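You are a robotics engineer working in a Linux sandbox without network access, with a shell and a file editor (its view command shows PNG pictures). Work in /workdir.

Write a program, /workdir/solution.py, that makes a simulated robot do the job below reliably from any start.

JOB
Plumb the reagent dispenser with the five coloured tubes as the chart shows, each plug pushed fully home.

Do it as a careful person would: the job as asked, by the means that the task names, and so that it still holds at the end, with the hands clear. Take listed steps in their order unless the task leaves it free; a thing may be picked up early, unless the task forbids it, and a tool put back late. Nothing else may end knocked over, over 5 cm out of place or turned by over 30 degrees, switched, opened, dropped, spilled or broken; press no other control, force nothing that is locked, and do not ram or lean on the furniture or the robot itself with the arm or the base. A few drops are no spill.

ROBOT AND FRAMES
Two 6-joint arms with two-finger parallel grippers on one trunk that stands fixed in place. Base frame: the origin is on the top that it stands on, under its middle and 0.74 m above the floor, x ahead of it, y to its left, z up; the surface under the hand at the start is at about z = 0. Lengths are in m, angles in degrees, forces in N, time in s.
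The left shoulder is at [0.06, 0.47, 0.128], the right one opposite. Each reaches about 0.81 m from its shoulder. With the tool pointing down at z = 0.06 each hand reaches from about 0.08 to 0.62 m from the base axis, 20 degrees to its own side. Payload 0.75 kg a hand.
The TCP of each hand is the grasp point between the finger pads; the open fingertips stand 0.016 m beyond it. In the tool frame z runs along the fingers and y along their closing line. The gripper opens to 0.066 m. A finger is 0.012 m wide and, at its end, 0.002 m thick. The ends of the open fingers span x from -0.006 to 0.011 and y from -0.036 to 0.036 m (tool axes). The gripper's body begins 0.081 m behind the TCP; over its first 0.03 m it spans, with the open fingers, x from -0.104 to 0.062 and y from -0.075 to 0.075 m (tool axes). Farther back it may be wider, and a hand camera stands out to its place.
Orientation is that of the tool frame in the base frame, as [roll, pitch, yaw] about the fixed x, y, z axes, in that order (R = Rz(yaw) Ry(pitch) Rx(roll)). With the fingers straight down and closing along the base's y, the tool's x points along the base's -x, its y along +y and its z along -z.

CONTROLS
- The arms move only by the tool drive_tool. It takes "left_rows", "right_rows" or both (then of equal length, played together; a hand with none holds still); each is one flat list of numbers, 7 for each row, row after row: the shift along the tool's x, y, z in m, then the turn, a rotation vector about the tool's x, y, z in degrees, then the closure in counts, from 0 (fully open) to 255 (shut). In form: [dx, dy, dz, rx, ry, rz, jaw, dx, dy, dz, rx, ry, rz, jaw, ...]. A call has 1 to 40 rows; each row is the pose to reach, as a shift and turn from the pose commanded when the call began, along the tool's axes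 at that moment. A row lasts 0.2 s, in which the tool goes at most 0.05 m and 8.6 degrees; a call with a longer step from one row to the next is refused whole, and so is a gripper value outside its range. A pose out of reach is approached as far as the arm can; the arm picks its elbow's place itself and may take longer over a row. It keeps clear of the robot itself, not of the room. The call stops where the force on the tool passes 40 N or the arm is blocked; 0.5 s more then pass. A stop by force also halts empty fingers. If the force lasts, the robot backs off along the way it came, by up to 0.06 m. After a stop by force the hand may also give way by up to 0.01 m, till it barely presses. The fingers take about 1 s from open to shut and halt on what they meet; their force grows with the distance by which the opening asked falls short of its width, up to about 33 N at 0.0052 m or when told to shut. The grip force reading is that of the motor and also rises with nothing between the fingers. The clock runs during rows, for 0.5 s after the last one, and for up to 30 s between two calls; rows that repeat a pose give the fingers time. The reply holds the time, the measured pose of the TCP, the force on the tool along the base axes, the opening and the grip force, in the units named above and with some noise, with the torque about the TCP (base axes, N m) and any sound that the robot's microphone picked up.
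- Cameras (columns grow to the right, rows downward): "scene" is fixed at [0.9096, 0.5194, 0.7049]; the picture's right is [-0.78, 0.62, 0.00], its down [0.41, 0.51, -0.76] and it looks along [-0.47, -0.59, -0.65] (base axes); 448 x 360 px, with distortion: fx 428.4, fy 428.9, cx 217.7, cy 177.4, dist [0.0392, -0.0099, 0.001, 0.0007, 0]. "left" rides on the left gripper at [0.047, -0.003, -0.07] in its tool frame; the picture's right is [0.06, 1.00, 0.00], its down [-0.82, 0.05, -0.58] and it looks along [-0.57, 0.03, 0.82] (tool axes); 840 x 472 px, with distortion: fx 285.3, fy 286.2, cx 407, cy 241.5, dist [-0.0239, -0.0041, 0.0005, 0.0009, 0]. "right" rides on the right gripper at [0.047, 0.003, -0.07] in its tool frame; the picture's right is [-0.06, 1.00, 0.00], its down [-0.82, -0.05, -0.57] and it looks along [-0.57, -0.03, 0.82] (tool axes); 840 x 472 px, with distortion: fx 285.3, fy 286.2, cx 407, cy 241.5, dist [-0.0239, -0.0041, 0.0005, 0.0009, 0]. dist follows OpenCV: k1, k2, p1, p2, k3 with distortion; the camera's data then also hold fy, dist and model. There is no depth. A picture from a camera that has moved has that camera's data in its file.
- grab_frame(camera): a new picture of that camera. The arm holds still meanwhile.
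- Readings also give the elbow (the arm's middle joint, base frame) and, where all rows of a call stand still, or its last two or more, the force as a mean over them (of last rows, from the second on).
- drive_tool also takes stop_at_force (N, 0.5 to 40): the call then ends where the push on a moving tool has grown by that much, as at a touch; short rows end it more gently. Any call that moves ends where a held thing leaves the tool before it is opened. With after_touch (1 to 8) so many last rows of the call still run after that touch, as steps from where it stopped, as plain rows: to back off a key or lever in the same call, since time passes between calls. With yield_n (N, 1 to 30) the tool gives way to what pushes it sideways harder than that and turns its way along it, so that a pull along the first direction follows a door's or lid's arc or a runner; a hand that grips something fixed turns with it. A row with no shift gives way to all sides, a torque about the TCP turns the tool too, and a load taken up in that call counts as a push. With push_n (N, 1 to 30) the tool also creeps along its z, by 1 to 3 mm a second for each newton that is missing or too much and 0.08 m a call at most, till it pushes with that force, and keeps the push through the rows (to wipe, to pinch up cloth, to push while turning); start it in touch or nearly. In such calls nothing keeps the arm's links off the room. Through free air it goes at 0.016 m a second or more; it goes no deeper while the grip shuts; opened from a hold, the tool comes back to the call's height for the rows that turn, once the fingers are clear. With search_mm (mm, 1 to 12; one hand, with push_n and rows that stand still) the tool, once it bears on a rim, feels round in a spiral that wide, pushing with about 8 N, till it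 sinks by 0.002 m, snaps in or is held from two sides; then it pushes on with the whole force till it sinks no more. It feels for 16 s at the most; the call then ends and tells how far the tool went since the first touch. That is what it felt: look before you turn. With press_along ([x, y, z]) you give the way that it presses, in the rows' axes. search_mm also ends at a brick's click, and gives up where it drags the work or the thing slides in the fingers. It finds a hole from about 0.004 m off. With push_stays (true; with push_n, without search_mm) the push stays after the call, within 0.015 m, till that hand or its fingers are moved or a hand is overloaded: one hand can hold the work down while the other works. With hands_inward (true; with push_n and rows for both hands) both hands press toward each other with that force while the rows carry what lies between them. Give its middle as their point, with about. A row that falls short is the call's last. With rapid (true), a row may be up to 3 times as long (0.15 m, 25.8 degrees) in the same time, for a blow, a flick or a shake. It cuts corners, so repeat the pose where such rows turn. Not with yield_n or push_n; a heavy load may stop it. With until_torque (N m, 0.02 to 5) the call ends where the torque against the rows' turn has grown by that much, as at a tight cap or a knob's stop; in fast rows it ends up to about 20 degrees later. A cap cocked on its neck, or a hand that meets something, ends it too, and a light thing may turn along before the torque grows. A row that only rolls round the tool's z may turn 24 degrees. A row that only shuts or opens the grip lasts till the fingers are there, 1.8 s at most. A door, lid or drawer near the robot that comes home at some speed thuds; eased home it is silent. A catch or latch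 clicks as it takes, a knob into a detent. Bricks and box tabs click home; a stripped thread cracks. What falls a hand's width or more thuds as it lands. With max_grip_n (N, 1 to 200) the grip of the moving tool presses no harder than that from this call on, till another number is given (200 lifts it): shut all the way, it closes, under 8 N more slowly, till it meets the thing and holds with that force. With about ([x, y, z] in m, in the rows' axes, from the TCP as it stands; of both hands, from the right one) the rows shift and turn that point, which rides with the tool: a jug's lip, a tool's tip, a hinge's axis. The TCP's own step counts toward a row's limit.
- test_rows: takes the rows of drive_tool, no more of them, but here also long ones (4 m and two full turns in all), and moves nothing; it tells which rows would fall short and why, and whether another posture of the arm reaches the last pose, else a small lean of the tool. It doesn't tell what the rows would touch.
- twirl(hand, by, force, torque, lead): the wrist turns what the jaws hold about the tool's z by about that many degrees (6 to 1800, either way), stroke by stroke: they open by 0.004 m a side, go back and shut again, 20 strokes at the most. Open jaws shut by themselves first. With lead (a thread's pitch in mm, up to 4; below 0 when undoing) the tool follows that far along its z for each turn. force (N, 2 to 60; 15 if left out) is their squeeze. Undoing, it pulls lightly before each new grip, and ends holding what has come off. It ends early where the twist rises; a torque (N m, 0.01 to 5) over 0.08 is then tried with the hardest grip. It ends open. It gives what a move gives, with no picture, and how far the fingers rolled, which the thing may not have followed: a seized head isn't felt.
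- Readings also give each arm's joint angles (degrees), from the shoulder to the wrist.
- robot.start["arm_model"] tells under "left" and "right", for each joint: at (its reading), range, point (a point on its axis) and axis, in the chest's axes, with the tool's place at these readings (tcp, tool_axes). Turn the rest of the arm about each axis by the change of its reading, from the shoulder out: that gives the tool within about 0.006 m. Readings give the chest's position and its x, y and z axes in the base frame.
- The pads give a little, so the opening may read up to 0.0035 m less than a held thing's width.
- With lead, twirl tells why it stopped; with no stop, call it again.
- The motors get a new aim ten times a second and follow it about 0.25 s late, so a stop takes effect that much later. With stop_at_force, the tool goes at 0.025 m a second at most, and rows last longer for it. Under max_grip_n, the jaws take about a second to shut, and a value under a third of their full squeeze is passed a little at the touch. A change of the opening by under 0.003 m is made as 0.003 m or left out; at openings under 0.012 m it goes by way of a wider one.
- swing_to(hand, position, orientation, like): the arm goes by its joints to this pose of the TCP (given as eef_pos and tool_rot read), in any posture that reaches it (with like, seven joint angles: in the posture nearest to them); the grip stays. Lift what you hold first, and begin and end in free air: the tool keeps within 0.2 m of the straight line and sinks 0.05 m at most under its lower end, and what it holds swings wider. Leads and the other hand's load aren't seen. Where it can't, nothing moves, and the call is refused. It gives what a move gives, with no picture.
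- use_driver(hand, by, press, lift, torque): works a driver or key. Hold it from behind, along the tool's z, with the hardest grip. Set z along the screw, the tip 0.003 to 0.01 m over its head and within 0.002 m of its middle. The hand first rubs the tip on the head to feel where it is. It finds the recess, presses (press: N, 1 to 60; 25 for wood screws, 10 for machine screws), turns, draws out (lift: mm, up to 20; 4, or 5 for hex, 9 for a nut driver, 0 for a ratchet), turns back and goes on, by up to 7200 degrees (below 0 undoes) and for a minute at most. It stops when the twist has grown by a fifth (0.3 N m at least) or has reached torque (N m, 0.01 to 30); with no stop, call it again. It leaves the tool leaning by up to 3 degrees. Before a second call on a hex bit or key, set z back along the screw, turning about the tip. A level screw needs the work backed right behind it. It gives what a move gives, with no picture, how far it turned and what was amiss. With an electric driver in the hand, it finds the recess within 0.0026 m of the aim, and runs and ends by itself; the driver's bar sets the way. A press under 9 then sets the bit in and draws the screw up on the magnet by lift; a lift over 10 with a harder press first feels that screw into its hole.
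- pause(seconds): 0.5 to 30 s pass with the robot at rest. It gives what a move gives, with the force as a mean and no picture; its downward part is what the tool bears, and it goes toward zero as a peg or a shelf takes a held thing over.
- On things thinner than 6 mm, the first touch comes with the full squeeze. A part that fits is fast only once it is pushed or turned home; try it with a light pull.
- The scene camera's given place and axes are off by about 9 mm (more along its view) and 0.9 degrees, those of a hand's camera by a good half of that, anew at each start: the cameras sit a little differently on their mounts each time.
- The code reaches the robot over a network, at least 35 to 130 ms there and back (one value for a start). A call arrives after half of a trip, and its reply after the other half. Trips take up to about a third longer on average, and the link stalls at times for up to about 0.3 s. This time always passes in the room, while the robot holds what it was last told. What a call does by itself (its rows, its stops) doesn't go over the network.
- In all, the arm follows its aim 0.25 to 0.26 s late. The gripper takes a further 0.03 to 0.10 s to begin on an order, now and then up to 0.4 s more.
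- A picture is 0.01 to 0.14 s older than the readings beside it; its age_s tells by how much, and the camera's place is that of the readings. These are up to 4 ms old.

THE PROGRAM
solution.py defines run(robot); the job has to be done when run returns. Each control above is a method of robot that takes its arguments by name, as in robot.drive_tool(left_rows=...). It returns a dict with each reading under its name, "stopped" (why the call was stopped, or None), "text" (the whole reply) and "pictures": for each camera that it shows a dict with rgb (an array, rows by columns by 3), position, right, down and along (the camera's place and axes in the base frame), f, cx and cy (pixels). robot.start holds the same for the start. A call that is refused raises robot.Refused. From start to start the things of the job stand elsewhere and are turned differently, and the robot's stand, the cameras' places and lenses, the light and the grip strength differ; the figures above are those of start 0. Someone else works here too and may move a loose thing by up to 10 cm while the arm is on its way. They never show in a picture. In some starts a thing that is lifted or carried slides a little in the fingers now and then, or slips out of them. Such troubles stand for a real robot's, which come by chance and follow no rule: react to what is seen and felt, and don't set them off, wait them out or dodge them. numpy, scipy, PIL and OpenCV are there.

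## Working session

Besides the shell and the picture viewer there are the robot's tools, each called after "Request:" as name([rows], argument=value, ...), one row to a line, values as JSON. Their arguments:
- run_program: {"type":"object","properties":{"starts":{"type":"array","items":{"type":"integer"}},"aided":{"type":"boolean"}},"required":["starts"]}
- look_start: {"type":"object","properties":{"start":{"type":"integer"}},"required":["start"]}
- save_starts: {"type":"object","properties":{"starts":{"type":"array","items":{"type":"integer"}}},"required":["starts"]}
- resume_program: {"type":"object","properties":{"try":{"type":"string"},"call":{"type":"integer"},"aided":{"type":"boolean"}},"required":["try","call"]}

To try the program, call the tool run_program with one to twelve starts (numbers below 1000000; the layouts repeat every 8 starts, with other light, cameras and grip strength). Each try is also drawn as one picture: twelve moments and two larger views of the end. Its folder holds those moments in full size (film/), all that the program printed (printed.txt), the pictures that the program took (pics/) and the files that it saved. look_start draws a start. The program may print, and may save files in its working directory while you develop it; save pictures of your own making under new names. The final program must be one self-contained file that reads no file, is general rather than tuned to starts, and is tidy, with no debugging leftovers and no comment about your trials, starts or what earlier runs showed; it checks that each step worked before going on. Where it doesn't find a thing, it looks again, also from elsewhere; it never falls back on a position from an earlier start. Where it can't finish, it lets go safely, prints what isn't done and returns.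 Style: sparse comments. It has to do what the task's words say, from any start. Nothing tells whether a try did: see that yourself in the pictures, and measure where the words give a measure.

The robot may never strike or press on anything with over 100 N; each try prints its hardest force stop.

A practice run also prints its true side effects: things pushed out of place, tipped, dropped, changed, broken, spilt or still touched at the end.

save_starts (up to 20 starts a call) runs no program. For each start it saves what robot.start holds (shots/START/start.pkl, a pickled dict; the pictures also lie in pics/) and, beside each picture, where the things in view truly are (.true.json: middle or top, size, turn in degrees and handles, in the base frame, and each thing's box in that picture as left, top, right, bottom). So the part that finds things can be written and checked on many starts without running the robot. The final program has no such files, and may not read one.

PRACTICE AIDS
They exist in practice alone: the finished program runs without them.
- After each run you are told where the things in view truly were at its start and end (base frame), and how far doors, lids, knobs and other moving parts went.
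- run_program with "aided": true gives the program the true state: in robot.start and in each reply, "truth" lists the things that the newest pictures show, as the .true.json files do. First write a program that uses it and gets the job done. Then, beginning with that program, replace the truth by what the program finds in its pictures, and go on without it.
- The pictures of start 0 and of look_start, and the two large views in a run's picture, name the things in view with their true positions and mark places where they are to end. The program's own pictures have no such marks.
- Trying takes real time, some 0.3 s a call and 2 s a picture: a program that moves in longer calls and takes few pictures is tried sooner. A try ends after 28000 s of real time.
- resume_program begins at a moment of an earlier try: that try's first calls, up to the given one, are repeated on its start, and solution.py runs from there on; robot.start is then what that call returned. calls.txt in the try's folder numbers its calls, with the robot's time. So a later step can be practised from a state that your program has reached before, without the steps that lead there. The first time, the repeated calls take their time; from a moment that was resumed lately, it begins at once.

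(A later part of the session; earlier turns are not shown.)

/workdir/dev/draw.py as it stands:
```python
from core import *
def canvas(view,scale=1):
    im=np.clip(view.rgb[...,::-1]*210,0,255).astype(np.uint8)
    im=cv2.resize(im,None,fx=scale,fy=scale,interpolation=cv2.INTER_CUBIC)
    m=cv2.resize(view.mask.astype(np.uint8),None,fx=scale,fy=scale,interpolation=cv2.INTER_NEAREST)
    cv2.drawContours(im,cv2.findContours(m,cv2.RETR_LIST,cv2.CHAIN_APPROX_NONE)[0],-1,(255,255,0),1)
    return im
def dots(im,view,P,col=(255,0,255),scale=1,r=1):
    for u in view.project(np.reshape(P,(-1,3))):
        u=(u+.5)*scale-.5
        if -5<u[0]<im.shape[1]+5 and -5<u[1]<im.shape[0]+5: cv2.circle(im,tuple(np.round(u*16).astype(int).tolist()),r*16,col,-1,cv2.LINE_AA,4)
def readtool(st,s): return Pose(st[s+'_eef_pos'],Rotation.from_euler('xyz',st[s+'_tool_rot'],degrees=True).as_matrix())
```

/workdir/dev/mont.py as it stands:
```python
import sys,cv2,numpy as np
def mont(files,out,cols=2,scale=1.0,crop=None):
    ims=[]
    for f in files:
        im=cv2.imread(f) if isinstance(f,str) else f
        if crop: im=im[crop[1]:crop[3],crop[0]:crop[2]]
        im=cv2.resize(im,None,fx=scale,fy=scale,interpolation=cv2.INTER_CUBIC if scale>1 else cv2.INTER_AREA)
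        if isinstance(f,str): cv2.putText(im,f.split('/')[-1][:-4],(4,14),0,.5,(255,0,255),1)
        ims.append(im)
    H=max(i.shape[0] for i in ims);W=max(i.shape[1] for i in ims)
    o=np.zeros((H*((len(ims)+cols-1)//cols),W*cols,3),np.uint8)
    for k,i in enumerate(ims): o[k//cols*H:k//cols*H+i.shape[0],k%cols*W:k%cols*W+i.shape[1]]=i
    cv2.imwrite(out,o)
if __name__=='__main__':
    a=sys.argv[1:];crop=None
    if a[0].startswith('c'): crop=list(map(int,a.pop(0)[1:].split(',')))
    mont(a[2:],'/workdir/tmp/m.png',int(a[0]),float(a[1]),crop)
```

```bash
cd /workdir; cat src/p8_job.py; cat dev/rec.py dev/e8.py dev/core.py
```

```text
# ---------------------------------------------------------------- the job

PAD = np.array([0.0025, 0, 0.0125])
LEAN = 53.0
DANGLE_HEIGHT = 0.075
HOVER = 0.0145


def grasp_pose(lean=LEAN, flip=0.0, yaw=0.0):
    """The tool in a plug's frame, leaning by so many degrees from the plug's axis toward its x."""
    R = rx(yaw) @ ry(-lean) @ rz(flip)
    return Pose(-0.0015 * UP - R @ PAD, R)


def seat_frame(port, degrees):
    """The frame of a plug that is home in the port, with its x toward this heading."""
    y, z = PORTS[port]
    x = level(degrees)
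    return plug_frame(np.array([0, y, z + BODY_HALF]) + 0 * x, 0 * x - UP, x)


def on_bench(place):
    return BENCH.distance(place) < 0 and distance_to(DISPENSER[1:6], place) > 0.003 and distance_to(CAPS, place) > 0.006


class Job:
    def __init__(self, robot):
        self.link = Link(robot)
        self.arms = [Arm(self.link, side) for side in SIDES]
        self.room = Room(self.arms)
        self.survey = Survey(self.link, self.room)
        self.wanted, self.hang = {}, {}

    # ---- planning

    def ease(self, arm, tools, gap, solids=None):
        """How much room the arm has with the tool in these poses, in metres; nearness to a joint's limit counts as less."""
        q = arm.chain.solve(tools)
        ease = 0.002 * arm.chain.slack(q).clip(-10, 10)
        able = ease > 0
        if able.any():
            solids = self.room.solids() if solids is None else solids
            ease[able] = np.minimum(ease[able], self.room.free(arm, q[able], solids, gap=gap, tips=False))
        return ease

    def seat_ease(self, arm, port, grasp, solids=None):
        """For each of HEADINGS, the room that the arm has while it pushes a plug into the port."""
        seats = seat_frame(port, HEADINGS) @ grasp
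        return np.min([self.ease(arm, seats.shifted(h * UP), 0.02, solids) for h in (-0.001, 0.04)], 0)

    def best_seat(self, arm, port, grasp):
        ease = self.seat_ease(arm, port, grasp)
        best = np.argmax(ease + 0.3 * ndimage.uniform_filter1d(ease, 7, mode="wrap"))
        return seat_frame(port, HEADINGS[best]), ease[best]

    def schedule(self, below):
        """Orders the tubes and shares out their ports so that the hands have most room; `below` lists (lower, upper) tubes."""
        bare = {(arm, port): self.seat_ease(arm, port, grasp_pose(), self.room.fixtures()) for arm in self.arms for port in PORTS}
        beside = {(arm, port, other): self.seat_ease(arm, port, grasp_pose(), stem(other))
                  for arm, port in bare for other in PORTS if 0 < abs(PORTS[other][0] - PORTS[port][0]) < 0.12}

        def cost(arm, port, taken):
            ease = np.min([bare[arm, port]] + [beside.get((arm, port, other), bare[arm, port]) for other in taken], 0).max()
            return np.exp(-ease / 0.004)

        plans = {frozenset(): (0.0, [])}
        for count in range(len(COLOURS)):
            for done, (sum_so_far, steps) in [item for item in plans.items() if len(item[0]) == count]:
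                taken = [port for colour in done for port in self.wanted[colour]]
                for colour, (a, b), flip in itertools.product(COLOURS, (self.arms, self.arms[::-1]), (1, -1)):
                    first, second = self.wanted[colour][::flip]
                    crossed = (a.side == "left") == (PORTS[first][0] < PORTS[second][0])
                    total = sum_so_far + cost(a, first, taken) + cost(b, second, taken + [first]) + 0.1 * crossed
                    total += sum(0.3 for lower, upper in below if lower == colour and upper not in done)
                    if colour not in done and total < plans.get(done | {colour}, (np.inf,))[0]:
                        plans[done | {colour}] = (total, steps + [(colour, {a: first, b: second})])
        return plans[frozenset(COLOURS)][1]

    def grasps(self, arm, plug, others=()):
        """The arm's ways to take the plug, the best first: cost, the plug's frame, and the tool in it."""
        if plug.lying:
            g = grid(lean=(LEAN, 60, 70, 80, 90, 105, 120), flip=(0, 180), yaw=(0, -12, 12, -24, 24), roll=(0,))
        else:
            g = grid(lean=(LEAN, 60, 70, 90), flip=(0, 180), yaw=(0,), roll=np.arange(0, 360, 10))
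        frames = plug_frame(plug.frame.p, plug.axis) @ Pose(np.zeros((len(g["roll"]), 3)), rz(g["roll"]))
        grasps = grasp_pose(g["lean"], g["flip"], g["yaw"])
        tools = frames @ grasps
        solids = [solid for solid in self.room.solids() if solid not in self.room.hanging]
        ease = np.minimum(self.ease(arm, tools, 0.03, solids), self.ease(arm, tools.back(0.05), 0.03, solids))
        able = np.nonzero(ease > 0.001)[0]
        q = arm.chain.solve(tools[able])
        ease[able] = np.minimum(ease[able], self.room.apart(arm, q, gap=0.03))
        cost = np.abs(g["lean"] - LEAN) / 10 + g["flip"] / 60 + np.abs(g["yaw"]) / 12 + 4 * np.exp(-ease / 0.005)
        cost[able] += 2 * np.exp(-self.room.free(arm, q, others, gap=0.028) / 0.003)
        return [(cost[k], frames[k], grasps[k]) for k in np.argsort(cost) if ease[k] > 0.001]

    # ---- taking hold

    def close_in(self, arm, plug, frame, grasp, gap):
        """From a stand-off, homes in on the plug by eye and takes it."""
        for back in (0.05, 0.02):
            arm.settle((frame @ grasp).back(back), 0.002, 1)
            view = arm.look()
            plug = self.follow_plug(plug, view)
            frame = plug_frame(plug.frame.p, plug.axis * [1, 1, not plug.lying], frame.R[:, 0])
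        arm.settle(frame @ grasp, tries=2)
        expected = arm.tool.inverse() @ plug.frame
        arm.grip(0)
        if not 0.0115 < arm.gap < 0.0175:
            raise Trouble(f"the fingers did not close on the {plug.colour} plug")
        arm.held = Plug(plug.colour, Pose(expected.p * [1, 0, 1], plug_frame(UP, expected.R[:, 2] * [1, 0, 1], expected.R[:, 0]).R))

    def follow_plug(self, plug, view):
        """The plug as one more picture shows it."""
        g = grid(x=np.arange(-10, 11, 2), y=np.arange(-10, 11, 2))
        shifts = 0.001 * np.c_[g["x"], g["y"]] @ (np.eye(3)[:2] if plug.lying else view.pose.R.T[:2])
        centres = plug.frame.p + shifts[np.argsort(norm(shifts))]
        axes = (rz(np.array([0, -10, 10, -20, 20]) * plug.lying) @ plug.frame.R)[..., 2]
        scores = plug_scores(view, plug.colour, centres, axes)
        i, j = np.unravel_index(np.argmax(scores), scores.shape)
        if scores[i, j] < 0.35:
            raise Trouble(f"the {plug.colour} plug is no longer where it was")
        if plug.lying:
            start = plug_frame(centres[i] * [1, 1, 0] + BODY_FLAT * UP, axes[j] * [1, 1, 0])
            return Plug(plug.colour, refine_plug([view], plug.colour, start, (0.0005, 0.003, 0.003), (8, 1, 3), (8, 6, 4, 3, 2)).frame, [view])
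        views = [view] + (plug.views[:2] if norm(centres[i] - plug.frame.p) < 0.0035 else [])
        return Plug(plug.colour, refine_any_roll(views, plug.colour, Pose(centres[i], plug.frame.R), 0.003, (6, 6, 20)).frame, views)

    def inspect(self, arm):
        """Measures how the plug sits in the fingers; returns the picture."""
        if arm.gap < 0.0115:
            arm.held = None
            raise Trouble("a plug slipped out of the fingers")
        view, plug = arm.look(), arm.held
        own = view.at(arm.mount)
        along = plug.frame.p + np.array([0, -2, 2, -4, 4, -6, 6, -9, 9])[:, None] * 0.001 * plug.axis
        start = Pose(along[np.argmax(plug_scores(own, plug.colour, along, plug.axis[None], ()))], plug.frame.R)
        fit = refine_any_roll([own], plug.colour, start, 0.002, (5, 5, 20))
        arm.held = Plug(plug.colour, fit.frame, score=fit.share)
        return view

    def pick(self, colour):
        plugs = find_plugs(self.survey.views, colour, on_bench)[:2]
        options = []
        for arm, plug in itertools.product(self.arms, plugs):
            others = [Post((0, 0), BODY_RADIUS, (-0.012, 0.02), p.frame) for p in plugs if p is not plug]
            options += [(cost, frame, grasp, arm, plug) for cost, frame, grasp in self.grasps(arm, plug, others)[:1]]
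        if not options:
            raise Trouble(f"no {colour} plug within reach")
        _, frame, grasp, arm, plug = min(options, key=lambda option: option[0])
        arm.grip(0.029)
        self.room.go({arm: arm.chain.solve((frame @ grasp).back(0.05))})
        self.close_in(arm, plug, frame, grasp, 0.029)
        arm.slide(arm.tool.back(0.02).shifted(0.02 * UP))
        self.inspect(arm)

    def catch_ease(self, arm, place):
        frames = plug_frame(place + 0 * level(HEADINGS), 0 * level(HEADINGS) - UP, level(HEADINGS))
        return self.ease(arm, frames @ grasp_pose(), 0.03), frames @ grasp_pose()

    def dangle(self, holder):
        """Lifts the held plug till the other one hangs where the other hand can get at it; returns that place."""
        catcher, colour = self.room.other(holder), holder.held.colour
        middle = np.mean([PORTS[port][0] for port in self.wanted[colour]])
        g = grid(x=(0.12, 0.15), y=np.arange(-0.24, 0.25, 0.03), yaw=np.arange(0, 360, 15), rise=(0, 20, 40))
        places = np.c_[g["x"], g["y"], np.full(len(g["x"]), DANGLE_HEIGHT)]
        raised = (self.hang[colour] + 0.0007 * g["rise"])[:, None] * UP + 0.06 * level(g["yaw"])
        tools = plug_frame(places + raised, (rz(g["yaw"]) @ ry(-g["rise"]))[..., 0]) @ holder.grasp
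        spots, index = np.unique(places, axis=0, return_inverse=True)
        choice = np.array([np.sum(self.catch_ease(catcher, spot + [0.02, 0, 0])[0] > 0.015) for spot in spots])[index.ravel()]
        q = holder.chain.solve(tools)
        toward = heading(places - holder.chain.shoulder.p)
        cost = np.abs(g["y"] - middle) / 0.1 + 3 * np.exp(-choice / 6) + 3 * np.exp(-self.ease(holder, tools, 0.015) / 0.005)
        cost += np.abs(g["rise"] - 20) / 80 + np.abs(wrap(heading(tools.R[..., 2]) - toward)) / 60 + np.nan_to_num(norm(q - holder.q)) / 300
        for k in np.argsort(cost)[:6]:
            path = self.room.route({holder: q[k]}, 0.03) if holder.chain.slack(q[k]) > 0 else None
            if path is not None:
                follow([holder], path, 0.025)
                return places[k]
        raise Trouble("no room to let the tube hang")

    def spot_hanging(self, catcher, colour, place):
        """The plug that hangs near this place."""
        top = self.room.other(catcher).tool.p[2]
        self.room.hanging = [Post(place[:2], 0.04, (0, top))]
        ease, tools = self.catch_ease(catcher, place)
        best = tools[np.argmax(ndimage.uniform_filter1d(ease, 9, mode="wrap"))]
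        facing = heading(best.R[:, 2])
        views = []
        for _ in range(4):
            postures = self.room.viewpoints(catcher, place, (0.2, 0.26), (25, 50), (facing - 45, facing + 45), 4000, catcher.chain.solve(best))
            eyes = [view.pose.p for view in views] + [9 * UP]
            view = self.survey.view(catcher, postures[cdist((catcher.chain.tool(postures) @ catcher.mount).p, eyes).min(1) > 0.07])
            views += [view] * (view is not None)
            plugs = find_plugs(views, colour, lambda p: norm((p - place)[:2]) < 0.15 and p[2] < top - 0.08 and on_bench(p)) if views[1:] else []
            if plugs:
                return plugs[0]
        raise Trouble(f"the free {colour} plug was not found")

    def catch(self, holder):
        catcher, colour = self.room.other(holder), holder.held.colour
        catcher.grip(FULL_GAP)
        plug = self.spot_hanging(catcher, colour, self.dangle(holder))
        self.room.hanging = [Post(plug.frame.p[:2], 0.01, (0, plug.frame.p[2] + 0.1))]
        options = self.grasps(catcher, plug)
        if not options:
            raise Trouble(f"the free {colour} plug is out of reach")
        _, frame, grasp = options[0]
        catcher.grip(0.036)
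        self.room.go({catcher: catcher.chain.solve((frame @ grasp).back(0.05))})
        self.room.hanging = []
        self.close_in(catcher, plug, frame, grasp, 0.036)
        self.inspect(catcher)


HEADINGS = np.arange(0, 360, 5.0)
"""dev harness: logs looks, saves state at checkpoints"""
from draw import *
import mont,os,traceback,core
D6=np.array([1e3,1e3,1e3,57.3,57.3,57.3])
class Rec:
    calls=0; looks=[]; t0=time.process_time()
def patch(robot,shot=None,calls=0):
    Rec.calls=calls; Rec.looks=[]; Rec.pics=0
    if shot is not None:
        z=pickle.load(open(f'/workdir/shots/{shot}/start.pkl','rb')); robot.start['pictures']=z['pictures']; robot.start['arm_model']=z['arm_model']
    if hasattr(Link,'_call'): return
    Link._call=Link.call; Arm._look=Arm.look
    def call(self,name,**k):
        Rec.calls+=1; Rec.pics+=name=='grab_frame'; return self._call(name,**k)
    def look(self):
        v=self._look(); v.n=Rec.pics; v.side=self.side
        Rec.looks.append(dict(n=Rec.pics,call=Rec.calls,side=self.side,pose=v.pose,mount=self.mount,gap=self.gap,q=self.q,truth=self.link.readings.get('truth'))); pickle.dump(Rec.looks,open('looks.pkl','wb')); return v
    Link.call=call; Arm.look=look
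class P(pickle.Pickler):
    def persistent_id(self,o):
        if isinstance(o,Link): return ('link',)
        if isinstance(o,View): return ('view',getattr(o,'dir',os.getcwd()),getattr(o,'n',None),getattr(o,'side',None),o.pose.p.tolist(),o.pose.R.tolist(),np.packbits(o.mask).tobytes()) if hasattr(o,'n') else ('none',)
def save(obj,name=None): P(open(name or f'state{Rec.calls}.pkl','wb')).dump(obj)
def picture(d,n,side):
    f=sorted((x for x in glob.glob(d+'/pics/*.png') if '/000_' not in x),key=lambda x:int(os.path.basename(x).split('_')[0]))[n-1][:-4]; assert f.endswith(side),(f,side); j=json.load(open(f+'.json')); j=j.get('camera',j); j['rgb']=cv2.imread(f+'.png')[...,::-1]; return j
def load(f,link=None):
    class U(pickle.Unpickler):
        def persistent_load(self,i):
            if i[0]=='link': return link
            if i[0]=='none': return None
            v=View(picture(*i[1:4])); v.dir,v.n,v.side=i[1:4]; v.pose=Pose(i[4],i[5]); v.mask=np.unpackbits(np.frombuffer(i[6],np.uint8)).reshape(v.mask.shape)>0; return v
    return U(open(f,'rb')).load()
def oldview(d,n):
    e=[e for e in pickle.load(open(d+'/looks.pkl','rb')) if e['n']==n][0]; v=View(picture(d,n,e['side'])); v.pose=e['pose']; mask_fingers(v,e['mount'],e['gap'],2); v.e=e; return v
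def crop(v,P,frames=(),half=90,scale=3):
    im=canvas(v,scale)
    for f in frames: dots(im,v,f.out(np.r_[hexagon(BODY_HALF),hexagon(-BODY_HALF),[[0,0,NOSE.z[1]],[0,0,SLEEVE.z[0]]]]),scale=scale)
    u=(v.project(P)*scale).astype(int).clip(0,[im.shape[1],im.shape[0]]); h=half*scale
    return cv2.copyMakeBorder(im,h,h,h,h,0)[u[1]:u[1]+2*h,u[0]:u[0]+2*h].copy()
from rec import *
def truth(job,col):
    B=job.room.base; return [(B.out(t['centre']),t['yaw'],t['tilt']) for t in job.link.readings.get('truth',[]) if t['name']==col+' plug']
def spy():
    f0=Job.follow_plug; i0=Job.inspect; s0=Job.spot_hanging
    def follow_plug(self,plug,view):
        try: r=f0(self,plug,view)
        except Trouble: Rec.ims.append(crop(view,plug.frame.p,[plug.frame],100,2)); raise
        print(' follow',view.n,(plug.frame.step_to(r.frame)*D6).round(1),'tilt',round(angle(r.axis,-UP))); Rec.ims.append(crop(view,r.frame.p,[r.frame],100,2)); return r
    def inspect(self,arm):
        h=arm.held.frame; v=i0(self,arm); g=arm.grasp; print(' held',arm.side,v.n,'gap',arm.gap,'pad',(g.out(PAD)*1e3).round(1),'lean',angle(g.R[:,2],UP).round(1),'chg',(h.step_to(arm.held.frame)*D6).round(1),round(arm.held.score,2))
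        Rec.ims.append(crop(v.at(arm.mount),arm.held.frame.p,[arm.held.frame],100,2)); return v
    def spot(self,c,col,place):
        p=s0(self,c,col,place); o=self.room.other(c); H=o.tool@o.held.frame; print(' hanging',col,'want',place.round(3),'at',p.frame.p.round(3),'held',H.p.round(3),H.R[:,2].round(2),'tilt',round(angle(p.axis,-UP)),len(p.views))
        for v in p.views: Rec.ims.append(crop(v,p.frame.p,[p.frame],200,1))
        return p
    Job.follow_plug=follow_plug; Job.inspect=inspect; Job.spot_hanging=spot
def run(robot):
    patch(robot); Rec.ims=[]; spy(); job=Job(robot)
    job.wanted=job.survey.begin(); save(job); print('calls',Rec.calls,''.join(p[-1] for k in job.wanted for p in job.wanted[k]))
    t=time.time(); plan=job.schedule([]); print([(c,[(a.side[0],p) for a,p in d.items()]) for c,d in plan],time.time()-t)
    for c,(a,b) in job.wanted.items(): job.hang[c]=abs(PORTS[a][0]-PORTS[b][0])+.13
    try:
        job.pick('orange'); save(job); print('calls',Rec.calls); h=[a for a in job.arms if a.held][0]
        job.catch(h); save(job); print('calls',Rec.calls); robot.grab_frame(camera='scene')
    except Exception: print(traceback.format_exc()[-700:])
    if Rec.ims: mont.mont(Rec.ims,'m.png',4,1)
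import glob
for _f in sorted(glob.glob('/workdir/src/p*.py')): exec(compile(open(_f).read(),_f,'exec'),globals())
np.set_printoptions(precision=4,suppress=True,linewidth=170)
import pickle,json,time
```

```bash
cd /workdir; ls runs/018_start3 runs/018_start3/film runs/018_start3/pics | head -120; cat runs/018_start3/printed.txt; cat dev/draw.py dev/mont.py; cat dev/lay.py
```

```text
runs/018_start3:
calls.txt
film
film.png
looks.pkl
m.png
pics
printed.txt
solution.py
state29.pkl
state40.pkl
state55.pkl

runs/018_start3/film:
00_0s.png
01_5s.png
02_15s.png
03_21s.png
04_28s.png
05_43s.png
06_51s.png
07_64s.png
08_74s.png
09_83s.png
10_92s.png
11_92s.png

runs/018_start3/pics:
000_left.json
000_left.png
000_right.json
000_right.png
000_scene.json
000_scene.png
006_scene.json
006_scene.png
008_left.json
008_left.png
011_left.json
011_left.png
013_left.json
013_left.png
016_left.json
016_left.png
018_left.json
018_left.png
022_right.json
022_right.png
025_right.json
025_right.png
027_right.json
027_right.png
030_right.json
030_right.png
032_right.json
032_right.png
035_right.json
035_right.png
041_right.json
041_right.png
044_right.json
044_right.png
049_right.json
049_right.png
053_left.json
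053_left.png
056_left.json
056_left.png
060_left.json
060_left.png
063_left.json
063_left.png
067_left.json
067_left.png
068_scene.json
068_scene.png
calls 29 A2B3C1TNTe
[('blue', [('l', 'valve 1'), ('r', 'bottle C')]), ('red', [('l', 'valve 2'), ('r', 'bottle A')]), ('yellow', [('l', 'valve 3'), ('r', 'bottle B')]), ('orange', [('l', 'nozzle'), ('r', 'pump OUT')]), ('green', [('l', 'valve OUT'), ('r', 'pump IN')])] 0.17736482620239258
 follow 13 [-0.8 -0.3  0.1 -1.3  1.9 -0.6] tilt 90
 follow 14 [ 0.4  0.2  0.1 -0.2  0.1  0.3] tilt 90
 held right 15 gap 0.0146 pad [-0.8 -0.2 -1.7] lean 51.9 chg [ 0.1  0.2  0.3  0.2 -0.9 -0.3] 0.68
calls 40
 hanging orange want [0.12  0.06  0.075] at [0.142 0.054 0.036] held [0.149 0.113 0.311] [0.39 0.66 0.64] tilt 12 2
 follow 18 [-0.6  0.9  1.6 -3.4 -0.7 -2.1] tilt 13
 follow 19 [-0.4  0.2  0.1 -2.1  0.4  0.5] tilt 13
 held left 20 gap 0.0145 pad [-2.9  0.1  1.7] lean 48.4 chg [ 0.5 -0.1 -3.1  1.2 -4.6  1.9] 0.61
calls 55
from core import *
def canvas(view,scale=1):
    im=np.clip(view.rgb[...,::-1]*210,0,255).astype(np.uint8)
    im=cv2.resize(im,None,fx=scale,fy=scale,interpolation=cv2.INTER_CUBIC)
    m=cv2.resize(view.mask.astype(np.uint8),None,fx=scale,fy=scale,interpolation=cv2.INTER_NEAREST)
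    cv2.drawContours(im,cv2.findContours(m,cv2.RETR_LIST,cv2.CHAIN_APPROX_NONE)[0],-1,(255,255,0),1)
    return im
def dots(im,view,P,col=(255,0,255),scale=1,r=1):
    for u in view.project(np.reshape(P,(-1,3))):
        u=(u+.5)*scale-.5
        if -5<u[0]<im.shape[1]+5 and -5<u[1]<im.shape[0]+5: cv2.circle(im,tuple(np.round(u*16).astype(int).tolist()),r*16,col,-1,cv2.LINE_AA,4)
def readtool(st,s): return Pose(st[s+'_eef_pos'],Rotation.from_euler('xyz',st[s+'_tool_rot'],degrees=True).as_matrix())
import sys,cv2,numpy as np
def mont(files,out,cols=2,scale=1.0,crop=None):
    ims=[]
    for f in files:
        im=cv2.imread(f) if isinstance(f,str) else f
        if crop: im=im[crop[1]:crop[3],crop[0]:crop[2]]
        im=cv2.resize(im,None,fx=scale,fy=scale,interpolation=cv2.INTER_CUBIC if scale>1 else cv2.INTER_AREA)
        if isinstance(f,str): cv2.putText(im,f.split('/')[-1][:-4],(4,14),0,.5,(255,0,255),1)
        ims.append(im)
    H=max(i.shape[0] for i in ims);W=max(i.shape[1] for i in ims)
    o=np.zeros((H*((len(ims)+cols-1)//cols),W*cols,3),np.uint8)
    for k,i in enumerate(ims): o[k//cols*H:k//cols*H+i.shape[0],k%cols*W:k%cols*W+i.shape[1]]=i
    cv2.imwrite(out,o)
if __name__=='__main__':
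    a=sys.argv[1:];crop=None
    if a[0].startswith('c'): crop=list(map(int,a.pop(0)[1:].split(',')))
    mont(a[2:],'/workdir/tmp/m.png',int(a[0]),float(a[1]),crop)
from draw import *
import mont,glob
C=dict(red=(0,0,220),orange=(0,130,255),yellow=(0,200,220),green=(0,160,0),blue=(220,60,0)); ims=[]
for n in range(8):
    F=np.array([.125,.05,0]) if n in (1,6,7) else np.array([.375,0,0]); T={}
    for m in range(n,36,8):
      for f in glob.glob(f'../shots/{m}/pics/*.true.json'):
        for t in json.load(open(f))['things']: T[t['name'],tuple(np.round(t['centre'],2))]=t
    im=np.full((260,700,3),255,np.uint8); px=lambda p:(int(350+(p[1]-F[1])*800),int(45+(p[0]-F[0])*800))
    for b in DISPENSER[:5]: cv2.rectangle(im,px(b.lo+F),px(b.hi+F),(120,)*3,1)
    for y,z in PORTS.values(): cv2.circle(im,px(F+[0,y,0]),7,(0,0,0),1)
    cv2.line(im,px(F+[.265,-1,0]),px(F+[.265,1,0]),(0,0,0))
    for (k,_),t in T.items():
        c=C.get(k.split()[0])
        if 'tube' in k and 'corners' in t: cv2.polylines(im,[np.array([px(p) for p in t['corners']])],True,c,1)
        if 'plug' in k: cv2.circle(im,px(t['centre']),7,c,-1)
    cv2.putText(im,str(n),(5,20),0,.7,(0,0,0)); ims.append(im)
mont.mont(ims,'../tmp/m.png',2,1)
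```

View /workdir/start0/pics/000_scene.png

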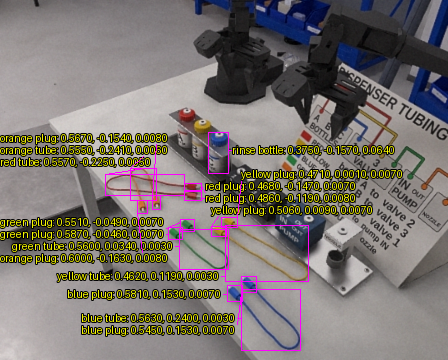

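View /workdir/runs/018_start3/film.png

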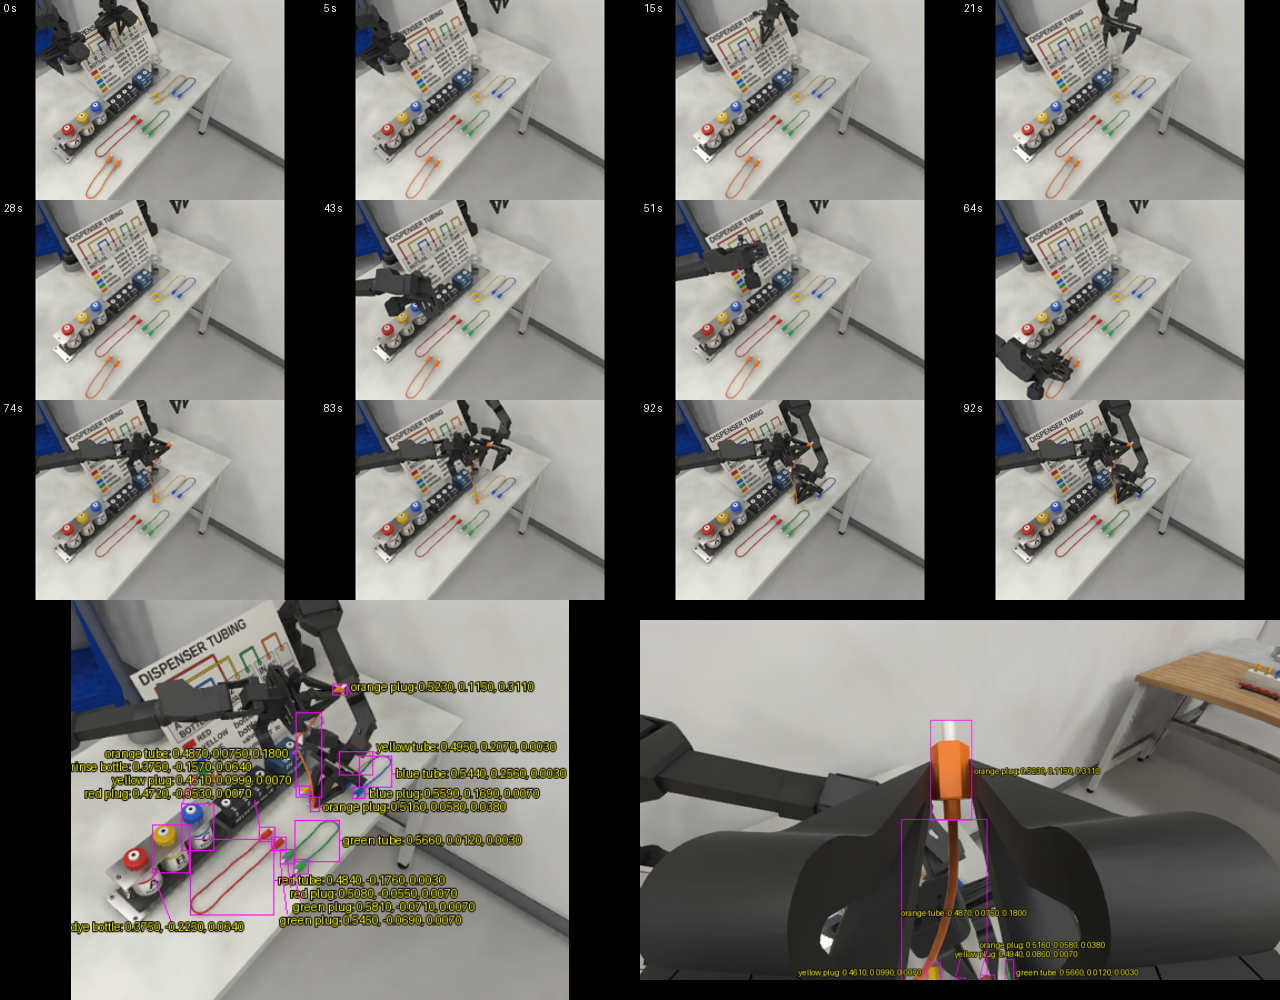

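```bash
cd /workdir; cat dev/t10.py dev/t11.py; cat runs/018_start3/calls.txt | tail -32; cat shots/3/pics/000_scene.true.json | head -c 2500
```

```text
from rec import *
d='../runs/018_start3'; V={n:oldview(d,n) for n in (13,14,15,16,17,18,19,20)}
def tr(v): return [(np.array(t['centre'])-[.375,0,0],t['yaw'],t['tilt']) for t in v.e['truth'] if t['name']=='orange plug']
def show(tag,f): a=f.frame.R[:,2]; print(tag,(f.frame.p*1e3).round(1),a.round(3),'tilt',angle(a,-UP).round(1),f.found,round(f.share,2),'sd',(np.sqrt(np.diag(np.linalg.inv(f.info+np.eye(6))))*D6*.3).round(2))
p=find_plugs([V[16],V[17]],'orange',lambda p:norm(p[:2]-[.12,.06])<.1)[0]
print(p.frame.p,p.axis)
for n in (16,17,18,19,20):
    print(tr(V[n])); f=refine_any_roll([V[n]],'orange',p.frame,.005,(10,10,20)); show(n,f)
    f=refine_any_roll([V[n]],'orange',f.frame,.005,(10,10,20)); show(n,f)
p=find_plugs([V[13]],'orange',on_bench); p=min(p,key=lambda q:norm(q.frame.p-[.157,-.256,0]))
for n in (13,14,15):
    print(tr(V[n])); f=refine_any_roll([V[n]],'orange',p.frame.shifted((n==15)*(.02*UP-.02*(V[15].pose@V[15].e['mount'].inverse()).R[:,2])),.005,(10,10,20)); show(n,f)
from rec import *
d='../runs/018_start3'; ims=[]
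for n,P,ax in ((14,[.156,-.2565,.007],[-.175,.982,0]),(15,[.158,-.270,.04],[-.18,.98,0]),(19,[.141,.058,.038],[.18,-.12,-.97]),(20,[.141,.058,.039],[.2,-.12,-.97])):
    v=oldview(d,n); f=refine_any_roll([v],'orange',plug_frame(np.array(P),np.array(ax),v.pose.p-P),.005,(10,10,20)).frame; S=5; im=canvas(v,S)
    for g in plug_edges(f.into(v.pose.p),'orange',True):
        p,nn,o,w=g.placed(f).measure(v,2); uv=v.project(p)
        for u,m,oo,ww in zip(uv,nn,o,w):
            a=((u+.5)*S-.5).round().astype(int); b=((u+m*oo+.5)*S-.5).round().astype(int); cv2.circle(im,tuple(a.tolist()),1,(255,0,255),-1)
            if ww>.1: cv2.circle(im,tuple(b.tolist()),2,(0,255,0),-1)
    u=(v.project(f.p)*S).astype(int); ims.append(im[u[1]-400:u[1]+400,u[0]-200:u[0]+200])
mont.mont(ims,'../tmp/m.png',4,1)
25 46.3 s drive_tool
26 46.3 s grab_frame
27 50.6 s drive_tool
28 50.6 s grab_frame
29 55.1 s drive_tool
30 58.7 s drive_tool
31 62.1 s drive_tool
32 62.9 s drive_tool
33 62.9 s grab_frame
34 64.2 s drive_tool
35 64.3 s grab_frame
36 65.6 s drive_tool
37 66.4 s drive_tool
38 67.5 s drive_tool
39 68.5 s drive_tool
40 68.6 s grab_frame
41 73.8 s drive_tool
42 78.7 s drive_tool
43 78.7 s grab_frame
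44 82.8 s drive_tool
45 82.9 s grab_frame
46 84.5 s drive_tool
47 85.9 s drive_tool
48 86.7 s drive_tool
49 86.7 s grab_frame
50 88.1 s drive_tool
51 88.2 s grab_frame
52 89.4 s drive_tool
53 90.2 s drive_tool
54 91.4 s drive_tool
55 91.5 s grab_frame
56 91.7 s grab_frame
{"time_s": 0.0, "things": [{"name": "red tube", "centre": [0.484, -0.176, 0.003], "corners": [[0.465, -0.267, 0.002], [0.495, -0.27, 0.002], [0.507, -0.074, 0.007], [0.471, -0.072, 0.007]], "top_z": 0.007, "box": [107, 215, 182, 283]}, {"name": "red plug", "centre": [0.508, -0.055, 0.007], "size": [0.014, 0.016, 0.04], "yaw": -81.0, "tilt": 90, "foot_top_z": [0.0, 0.014], "box": [180, 213, 193, 225]}, {"name": "red plug", "centre": [0.472, -0.053, 0.007], "size": [0.014, 0.016, 0.04], "yaw": -81.0, "tilt": 90, "foot_top_z": [0.0, 0.014], "box": [169, 204, 183, 217]}, {"name": "yellow tube", "centre": [0.495, 0.207, 0.003], "corners": [[0.468, 0.117, 0.007], [0.501, 0.103, 0.007], [0.513, 0.29, 0.002], [0.482, 0.292, 0.002]], "top_z": 0.007, "box": [219, 135, 271, 178]}, {"name": "yellow plug", "centre": [0.494, 0.086, 0.007], "size": [0.014, 0.016, 0.04], "yaw": -153.0, "tilt": 90, "foot_top_z": [0.0, 0.014], "box": [212, 176, 227, 185]}, {"name": "yellow plug", "centre": [0.461, 0.099, 0.007], "size": [0.014, 0.016, 0.04], "yaw": -173.0, "tilt": 90, "foot_top_z": [0.0, 0.014], "box": [205, 167, 219, 175]}, {"name": "blue tube", "centre": [0.544, 0.256, 0.003], "corners": [[0.531, 0.308, 0.002], [0.524, 0.189, 0.007], [0.56, 0.188, 0.007], [0.561, 0.308, 0.002]], "top_z": 0.007, "box": [252, 140, 288, 168]}, {"name": "blue plug", "centre": [0.559, 0.169, 0.007], "size": [0.014, 0.016, 0.04], "yaw": -88.0, "tilt": 90, "foot_top_z": [0.0, 0.014], "box": [253, 168, 264, 178]}, {"name": "blue plug", "centre":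 [0.523, 0.17, 0.007], "size": [0.014, 0.016, 0.04], "yaw": -88.0, "tilt": 90, "foot_top_z": [0.0, 0.014], "box": [242, 161, 253, 172]}, {"name": "green tube", "centre": [0.566, 0.011, 0.003], "corners": [[0.555, 0.063, 0.002], [0.546, -0.051, 0.007], [0.582, -0.053, 0.007], [0.581, 0.061, 0.002]], "top_z": 0.007, "box": [201, 198, 241, 235]}, {"name": "green plug", "centre": [0.582, -0.072, 0.007], "size": [0.014, 0.016, 0.04], "yaw": -90.0, "tilt": 90, "foot_top_z": [0.0, 0.014], "box": [200, 233, 213, 246]}, {"name": "green plug", "centre": [0.546, -0.07, 0.007], "size": [0.014, 0.016, 0.04], "yaw": -81.0, "tilt": 90, "foot_top_z": [0.0, 0.014], "box": [188, 225, 201, 237]}, {"name": "orange tube", "centre": [0.564, -0.338, 0.003], "corners": [[0.535, -0.274, 0.007], [0.565, -0.397, 0.002], [0.589, -0.387, 0.002], [0.57, -0.268, 0.007]], "top_z": 0.007, "box": [91, 293, 142, 358]}, {"name": "orange plug", "centre": [0.567, -0.25, 0.007], "size": [0.014,
```

```bash
cd /workdir; cat dev/e5.py dev/e6.py; sed -n 25,63p dev/lab.py
```

```text
from lab import *
import mont
def run(robot):
    lab=Lab(robot); lab.load('/workdir/runs/010_start1/state.pkl'); a,o=lab.L,lab.R; ims=[]
    for col,k in (('blue',0),('yellow',1)):
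        P=[p for p in lab.extra if p.colour==col and p.frame.p[2]<.02][k]; G=pick(lab,a,P)
        x=level(80); V=Pose([.19,.12,.19 if col=='blue' else .22],np.c_[x,np.cross(-UP,x),-UP])
        if col=='blue': lab.go(o,o.chain.solve(Pose([.2,-.16,.25],rz(90)@ry(90)@rz(180)@ry(10))))
        lab.go(a,a.chain.solve(V@G))
        def rep(tag):
            robot.pause(seconds=1.5); w=o.look(); H=a.tool@G.inverse()
            T=lab.truth(col); tube=[t for t in lab.link.readings['truth'] if t['name']==col+' tube']
            print(col,tag,[((V.into(c)*1e3).round(),t) for c,y,t in T if norm(c-H.p)>.012],[(V.into(np.array(t['centre'])-lab.F)*1e3).round() for t in tube])
            ims.append(canvas(w)[:,170:670])
        rep('up')
        for name,R in (('+x',ry(-28)),('+y',rx(28)),('-y',rx(-28))):
            try:
                a.follow(a.straight(V@Pose((0,0,0),R)@G)); rep(name); a.follow(a.straight(V@G)); rep('back')
            except Trouble as e: print(name,e)
        F=plug_frame(P.frame.p,P.axis*[1,1,0]); lab.go(a,a.chain.solve((F@G).shifted(.05*UP))); a.settle((F@G).shifted(.002*UP),tries=1); a.grip(.028); a.settle((F@G).shifted(.05*UP),tries=1)
        robot.grab_frame(camera='scene')
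    mont.mont(ims,'m.png',5,.6)
from lab import *
import mont
def run(robot):
    lab=Lab(robot); lab.load('/workdir/runs/014_start1/state.pkl'); a,o=lab.L,lab.R; port='valve OUT'; ims=[]; top=np.r_[0,PORTS[port]]
    a.aim=pickle.load(open('/workdir/runs/014_start1/log.pkl','rb'))[6][0]; seat=a.tool; base=a.nominal.tool(a.aim)
    for d in (8,12,16,20,24,28,32,36,40,46,52):
        r=a.rows(np.linspace(a.aim,a.nominal.solve(base.shifted(d*.001*UP)),3)[1:]); print(d,(seat.step_to(a.tool)*D6).round(1),brief(r,a).replace("left joints allow a turn about the tool's z of","")[:150])
        if r['stopped'] or a.tool.p[2]>seat.p[2]+.02: break
    mont.mont([crop(a.look(),top,half=60,scale=3),crop(o.look(),top,half=45,scale=4)],'m.png',2,1)
                    old=np.array([q for q,_,_ in a.sightings]); qs=qs[np.argsort(-np.minimum(cdist(qs,old).min(1),60),kind='stable')]
                self.go(a,qs[0]); v=a.look(); before=v.pose
                if not a.sightings:
                    G,sc=find_dispenser([v]); print('found',G.p,heading(G.R[:,0]),sc); a.stand_in(F@G); v.pose=a.tool@a.mount
                ok=a.sight(v); d=before.step_to(v.pose); print(a.side,k,ok,(d[:3]*1e3).round(1),np.degrees(d[3:]).round(2))
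                if ok: self.views.append(v)
            print(a.errors[6:11].round(2),(a.chain.shoulder.p+self.F).round(4))
            self.park(a)
    def park(self,a):
        s=1 if a.side=='left' else -1
        self.go(a,a.nominal.solve(Pose([.36,.44*s,.26],ry(170))))
    def save(self,f='state.pkl'):
        pickle.dump(dict(F=self.F,chart=[(b.lo,b.hi,b.frame.p,b.frame.R) for b in self.room.chart],plugged=self.room.plugged,arms=[{k:v for k,v in a.__dict__.items() if k not in('link','finger_views')} for a in self.arms],extra=getattr(self,'extra',None)),open(f,'wb'))
    def load(self,f):
        d=pickle.load(open(f,'rb')); self.F=d['F']; self.room.chart=[Box(*zip(lo,hi),Pose(p,R)) for lo,hi,p,R in d['chart']]; self.room.plugged=d['plugged']; self.extra=d['extra']
        for a,x in zip(self.arms,d['arms']): a.__dict__.update(x); a.finger_views=[None]*4
    def snap(self,v,name,frames=(),scale=1):
        im=canvas(v,scale)
        for f in frames: dots(im,v,f.out(np.r_[hexagon(BODY_HALF),hexagon(-BODY_HALF),[[0,0,NOSE.z[1]]]]),scale=scale)
        self.n+=1; cv2.imwrite(f'{self.n:02d}_{name}.png',im)
    def truth(self,col): return [(np.array(t['centre'])-self.F,t['yaw'],t['tilt']) for t in self.link.readings.get('truth',[]) if t['name']==col+' plug']
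PAD=np.array([.0025,0,.0125])
def grip_pose(theta,s=-.001,flip=False,z=.0125):
    R=ry(-theta)@(rz(180) if flip else np.eye(3)); return Pose(np.array([0,0,s])-R@[.0025,0,z],R)
def brief(r,a):
    s=a.side; return f"t={r['time']} stop={r['stopped']} F={r[s+'_wrist_force']} w={r[s+'_width']} g={r[s+'_finger_force']} "+' '.join(l for l in r['text'].split('\n') if not l.startswith(('left_','right_','chest','time')))
def crop(v,P,frames=(),half=90,scale=3):
    im=canvas(v,scale)
    for f in frames: dots(im,v,f.out(np.r_[hexagon(BODY_HALF),hexagon(-BODY_HALF),[[0,0,NOSE.z[1]]]]),scale=scale)
    u=(v.project(P)*scale).astype(int).clip(0,[im.shape[1],im.shape[0]]); h=half*scale
    return cv2.copyMakeBorder(im,h,h,h,h,0)[u[1]:u[1]+2*h,u[0]:u[0]+2*h].copy()
def seat_pose(port,h,height=0.):
    y,z=PORTS[port]; x=level(h); return Pose([0,y,z+BODY_HALF+height],np.c_[x,np.cross(-UP,x),-UP])
D6=np.array([1e3,1e3,1e3,57.3,57.3,57.3])
def pick(lab,a,P,theta=53):
    G=grip_pose(theta); F=plug_frame(P.frame.p,P.axis*[1,1,0])
    a.grip(.028); lab.go(a,a.chain.solve((F@G).shifted(.03*UP))); a.settle((F@G).shifted(.02*UP),tries=1)
    v=a.look(); f=refine_plug([v],P.colour,F,.003,(5,4,8),(8,6,4,3,2,2)); F=plug_frame(f.frame.p,f.frame.R[:,2]*[1,1,0])
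    a.settle(F@G,tries=2); a.grip(0); a.settle((F@G).shifted(.04*UP),tries=1); return G
```

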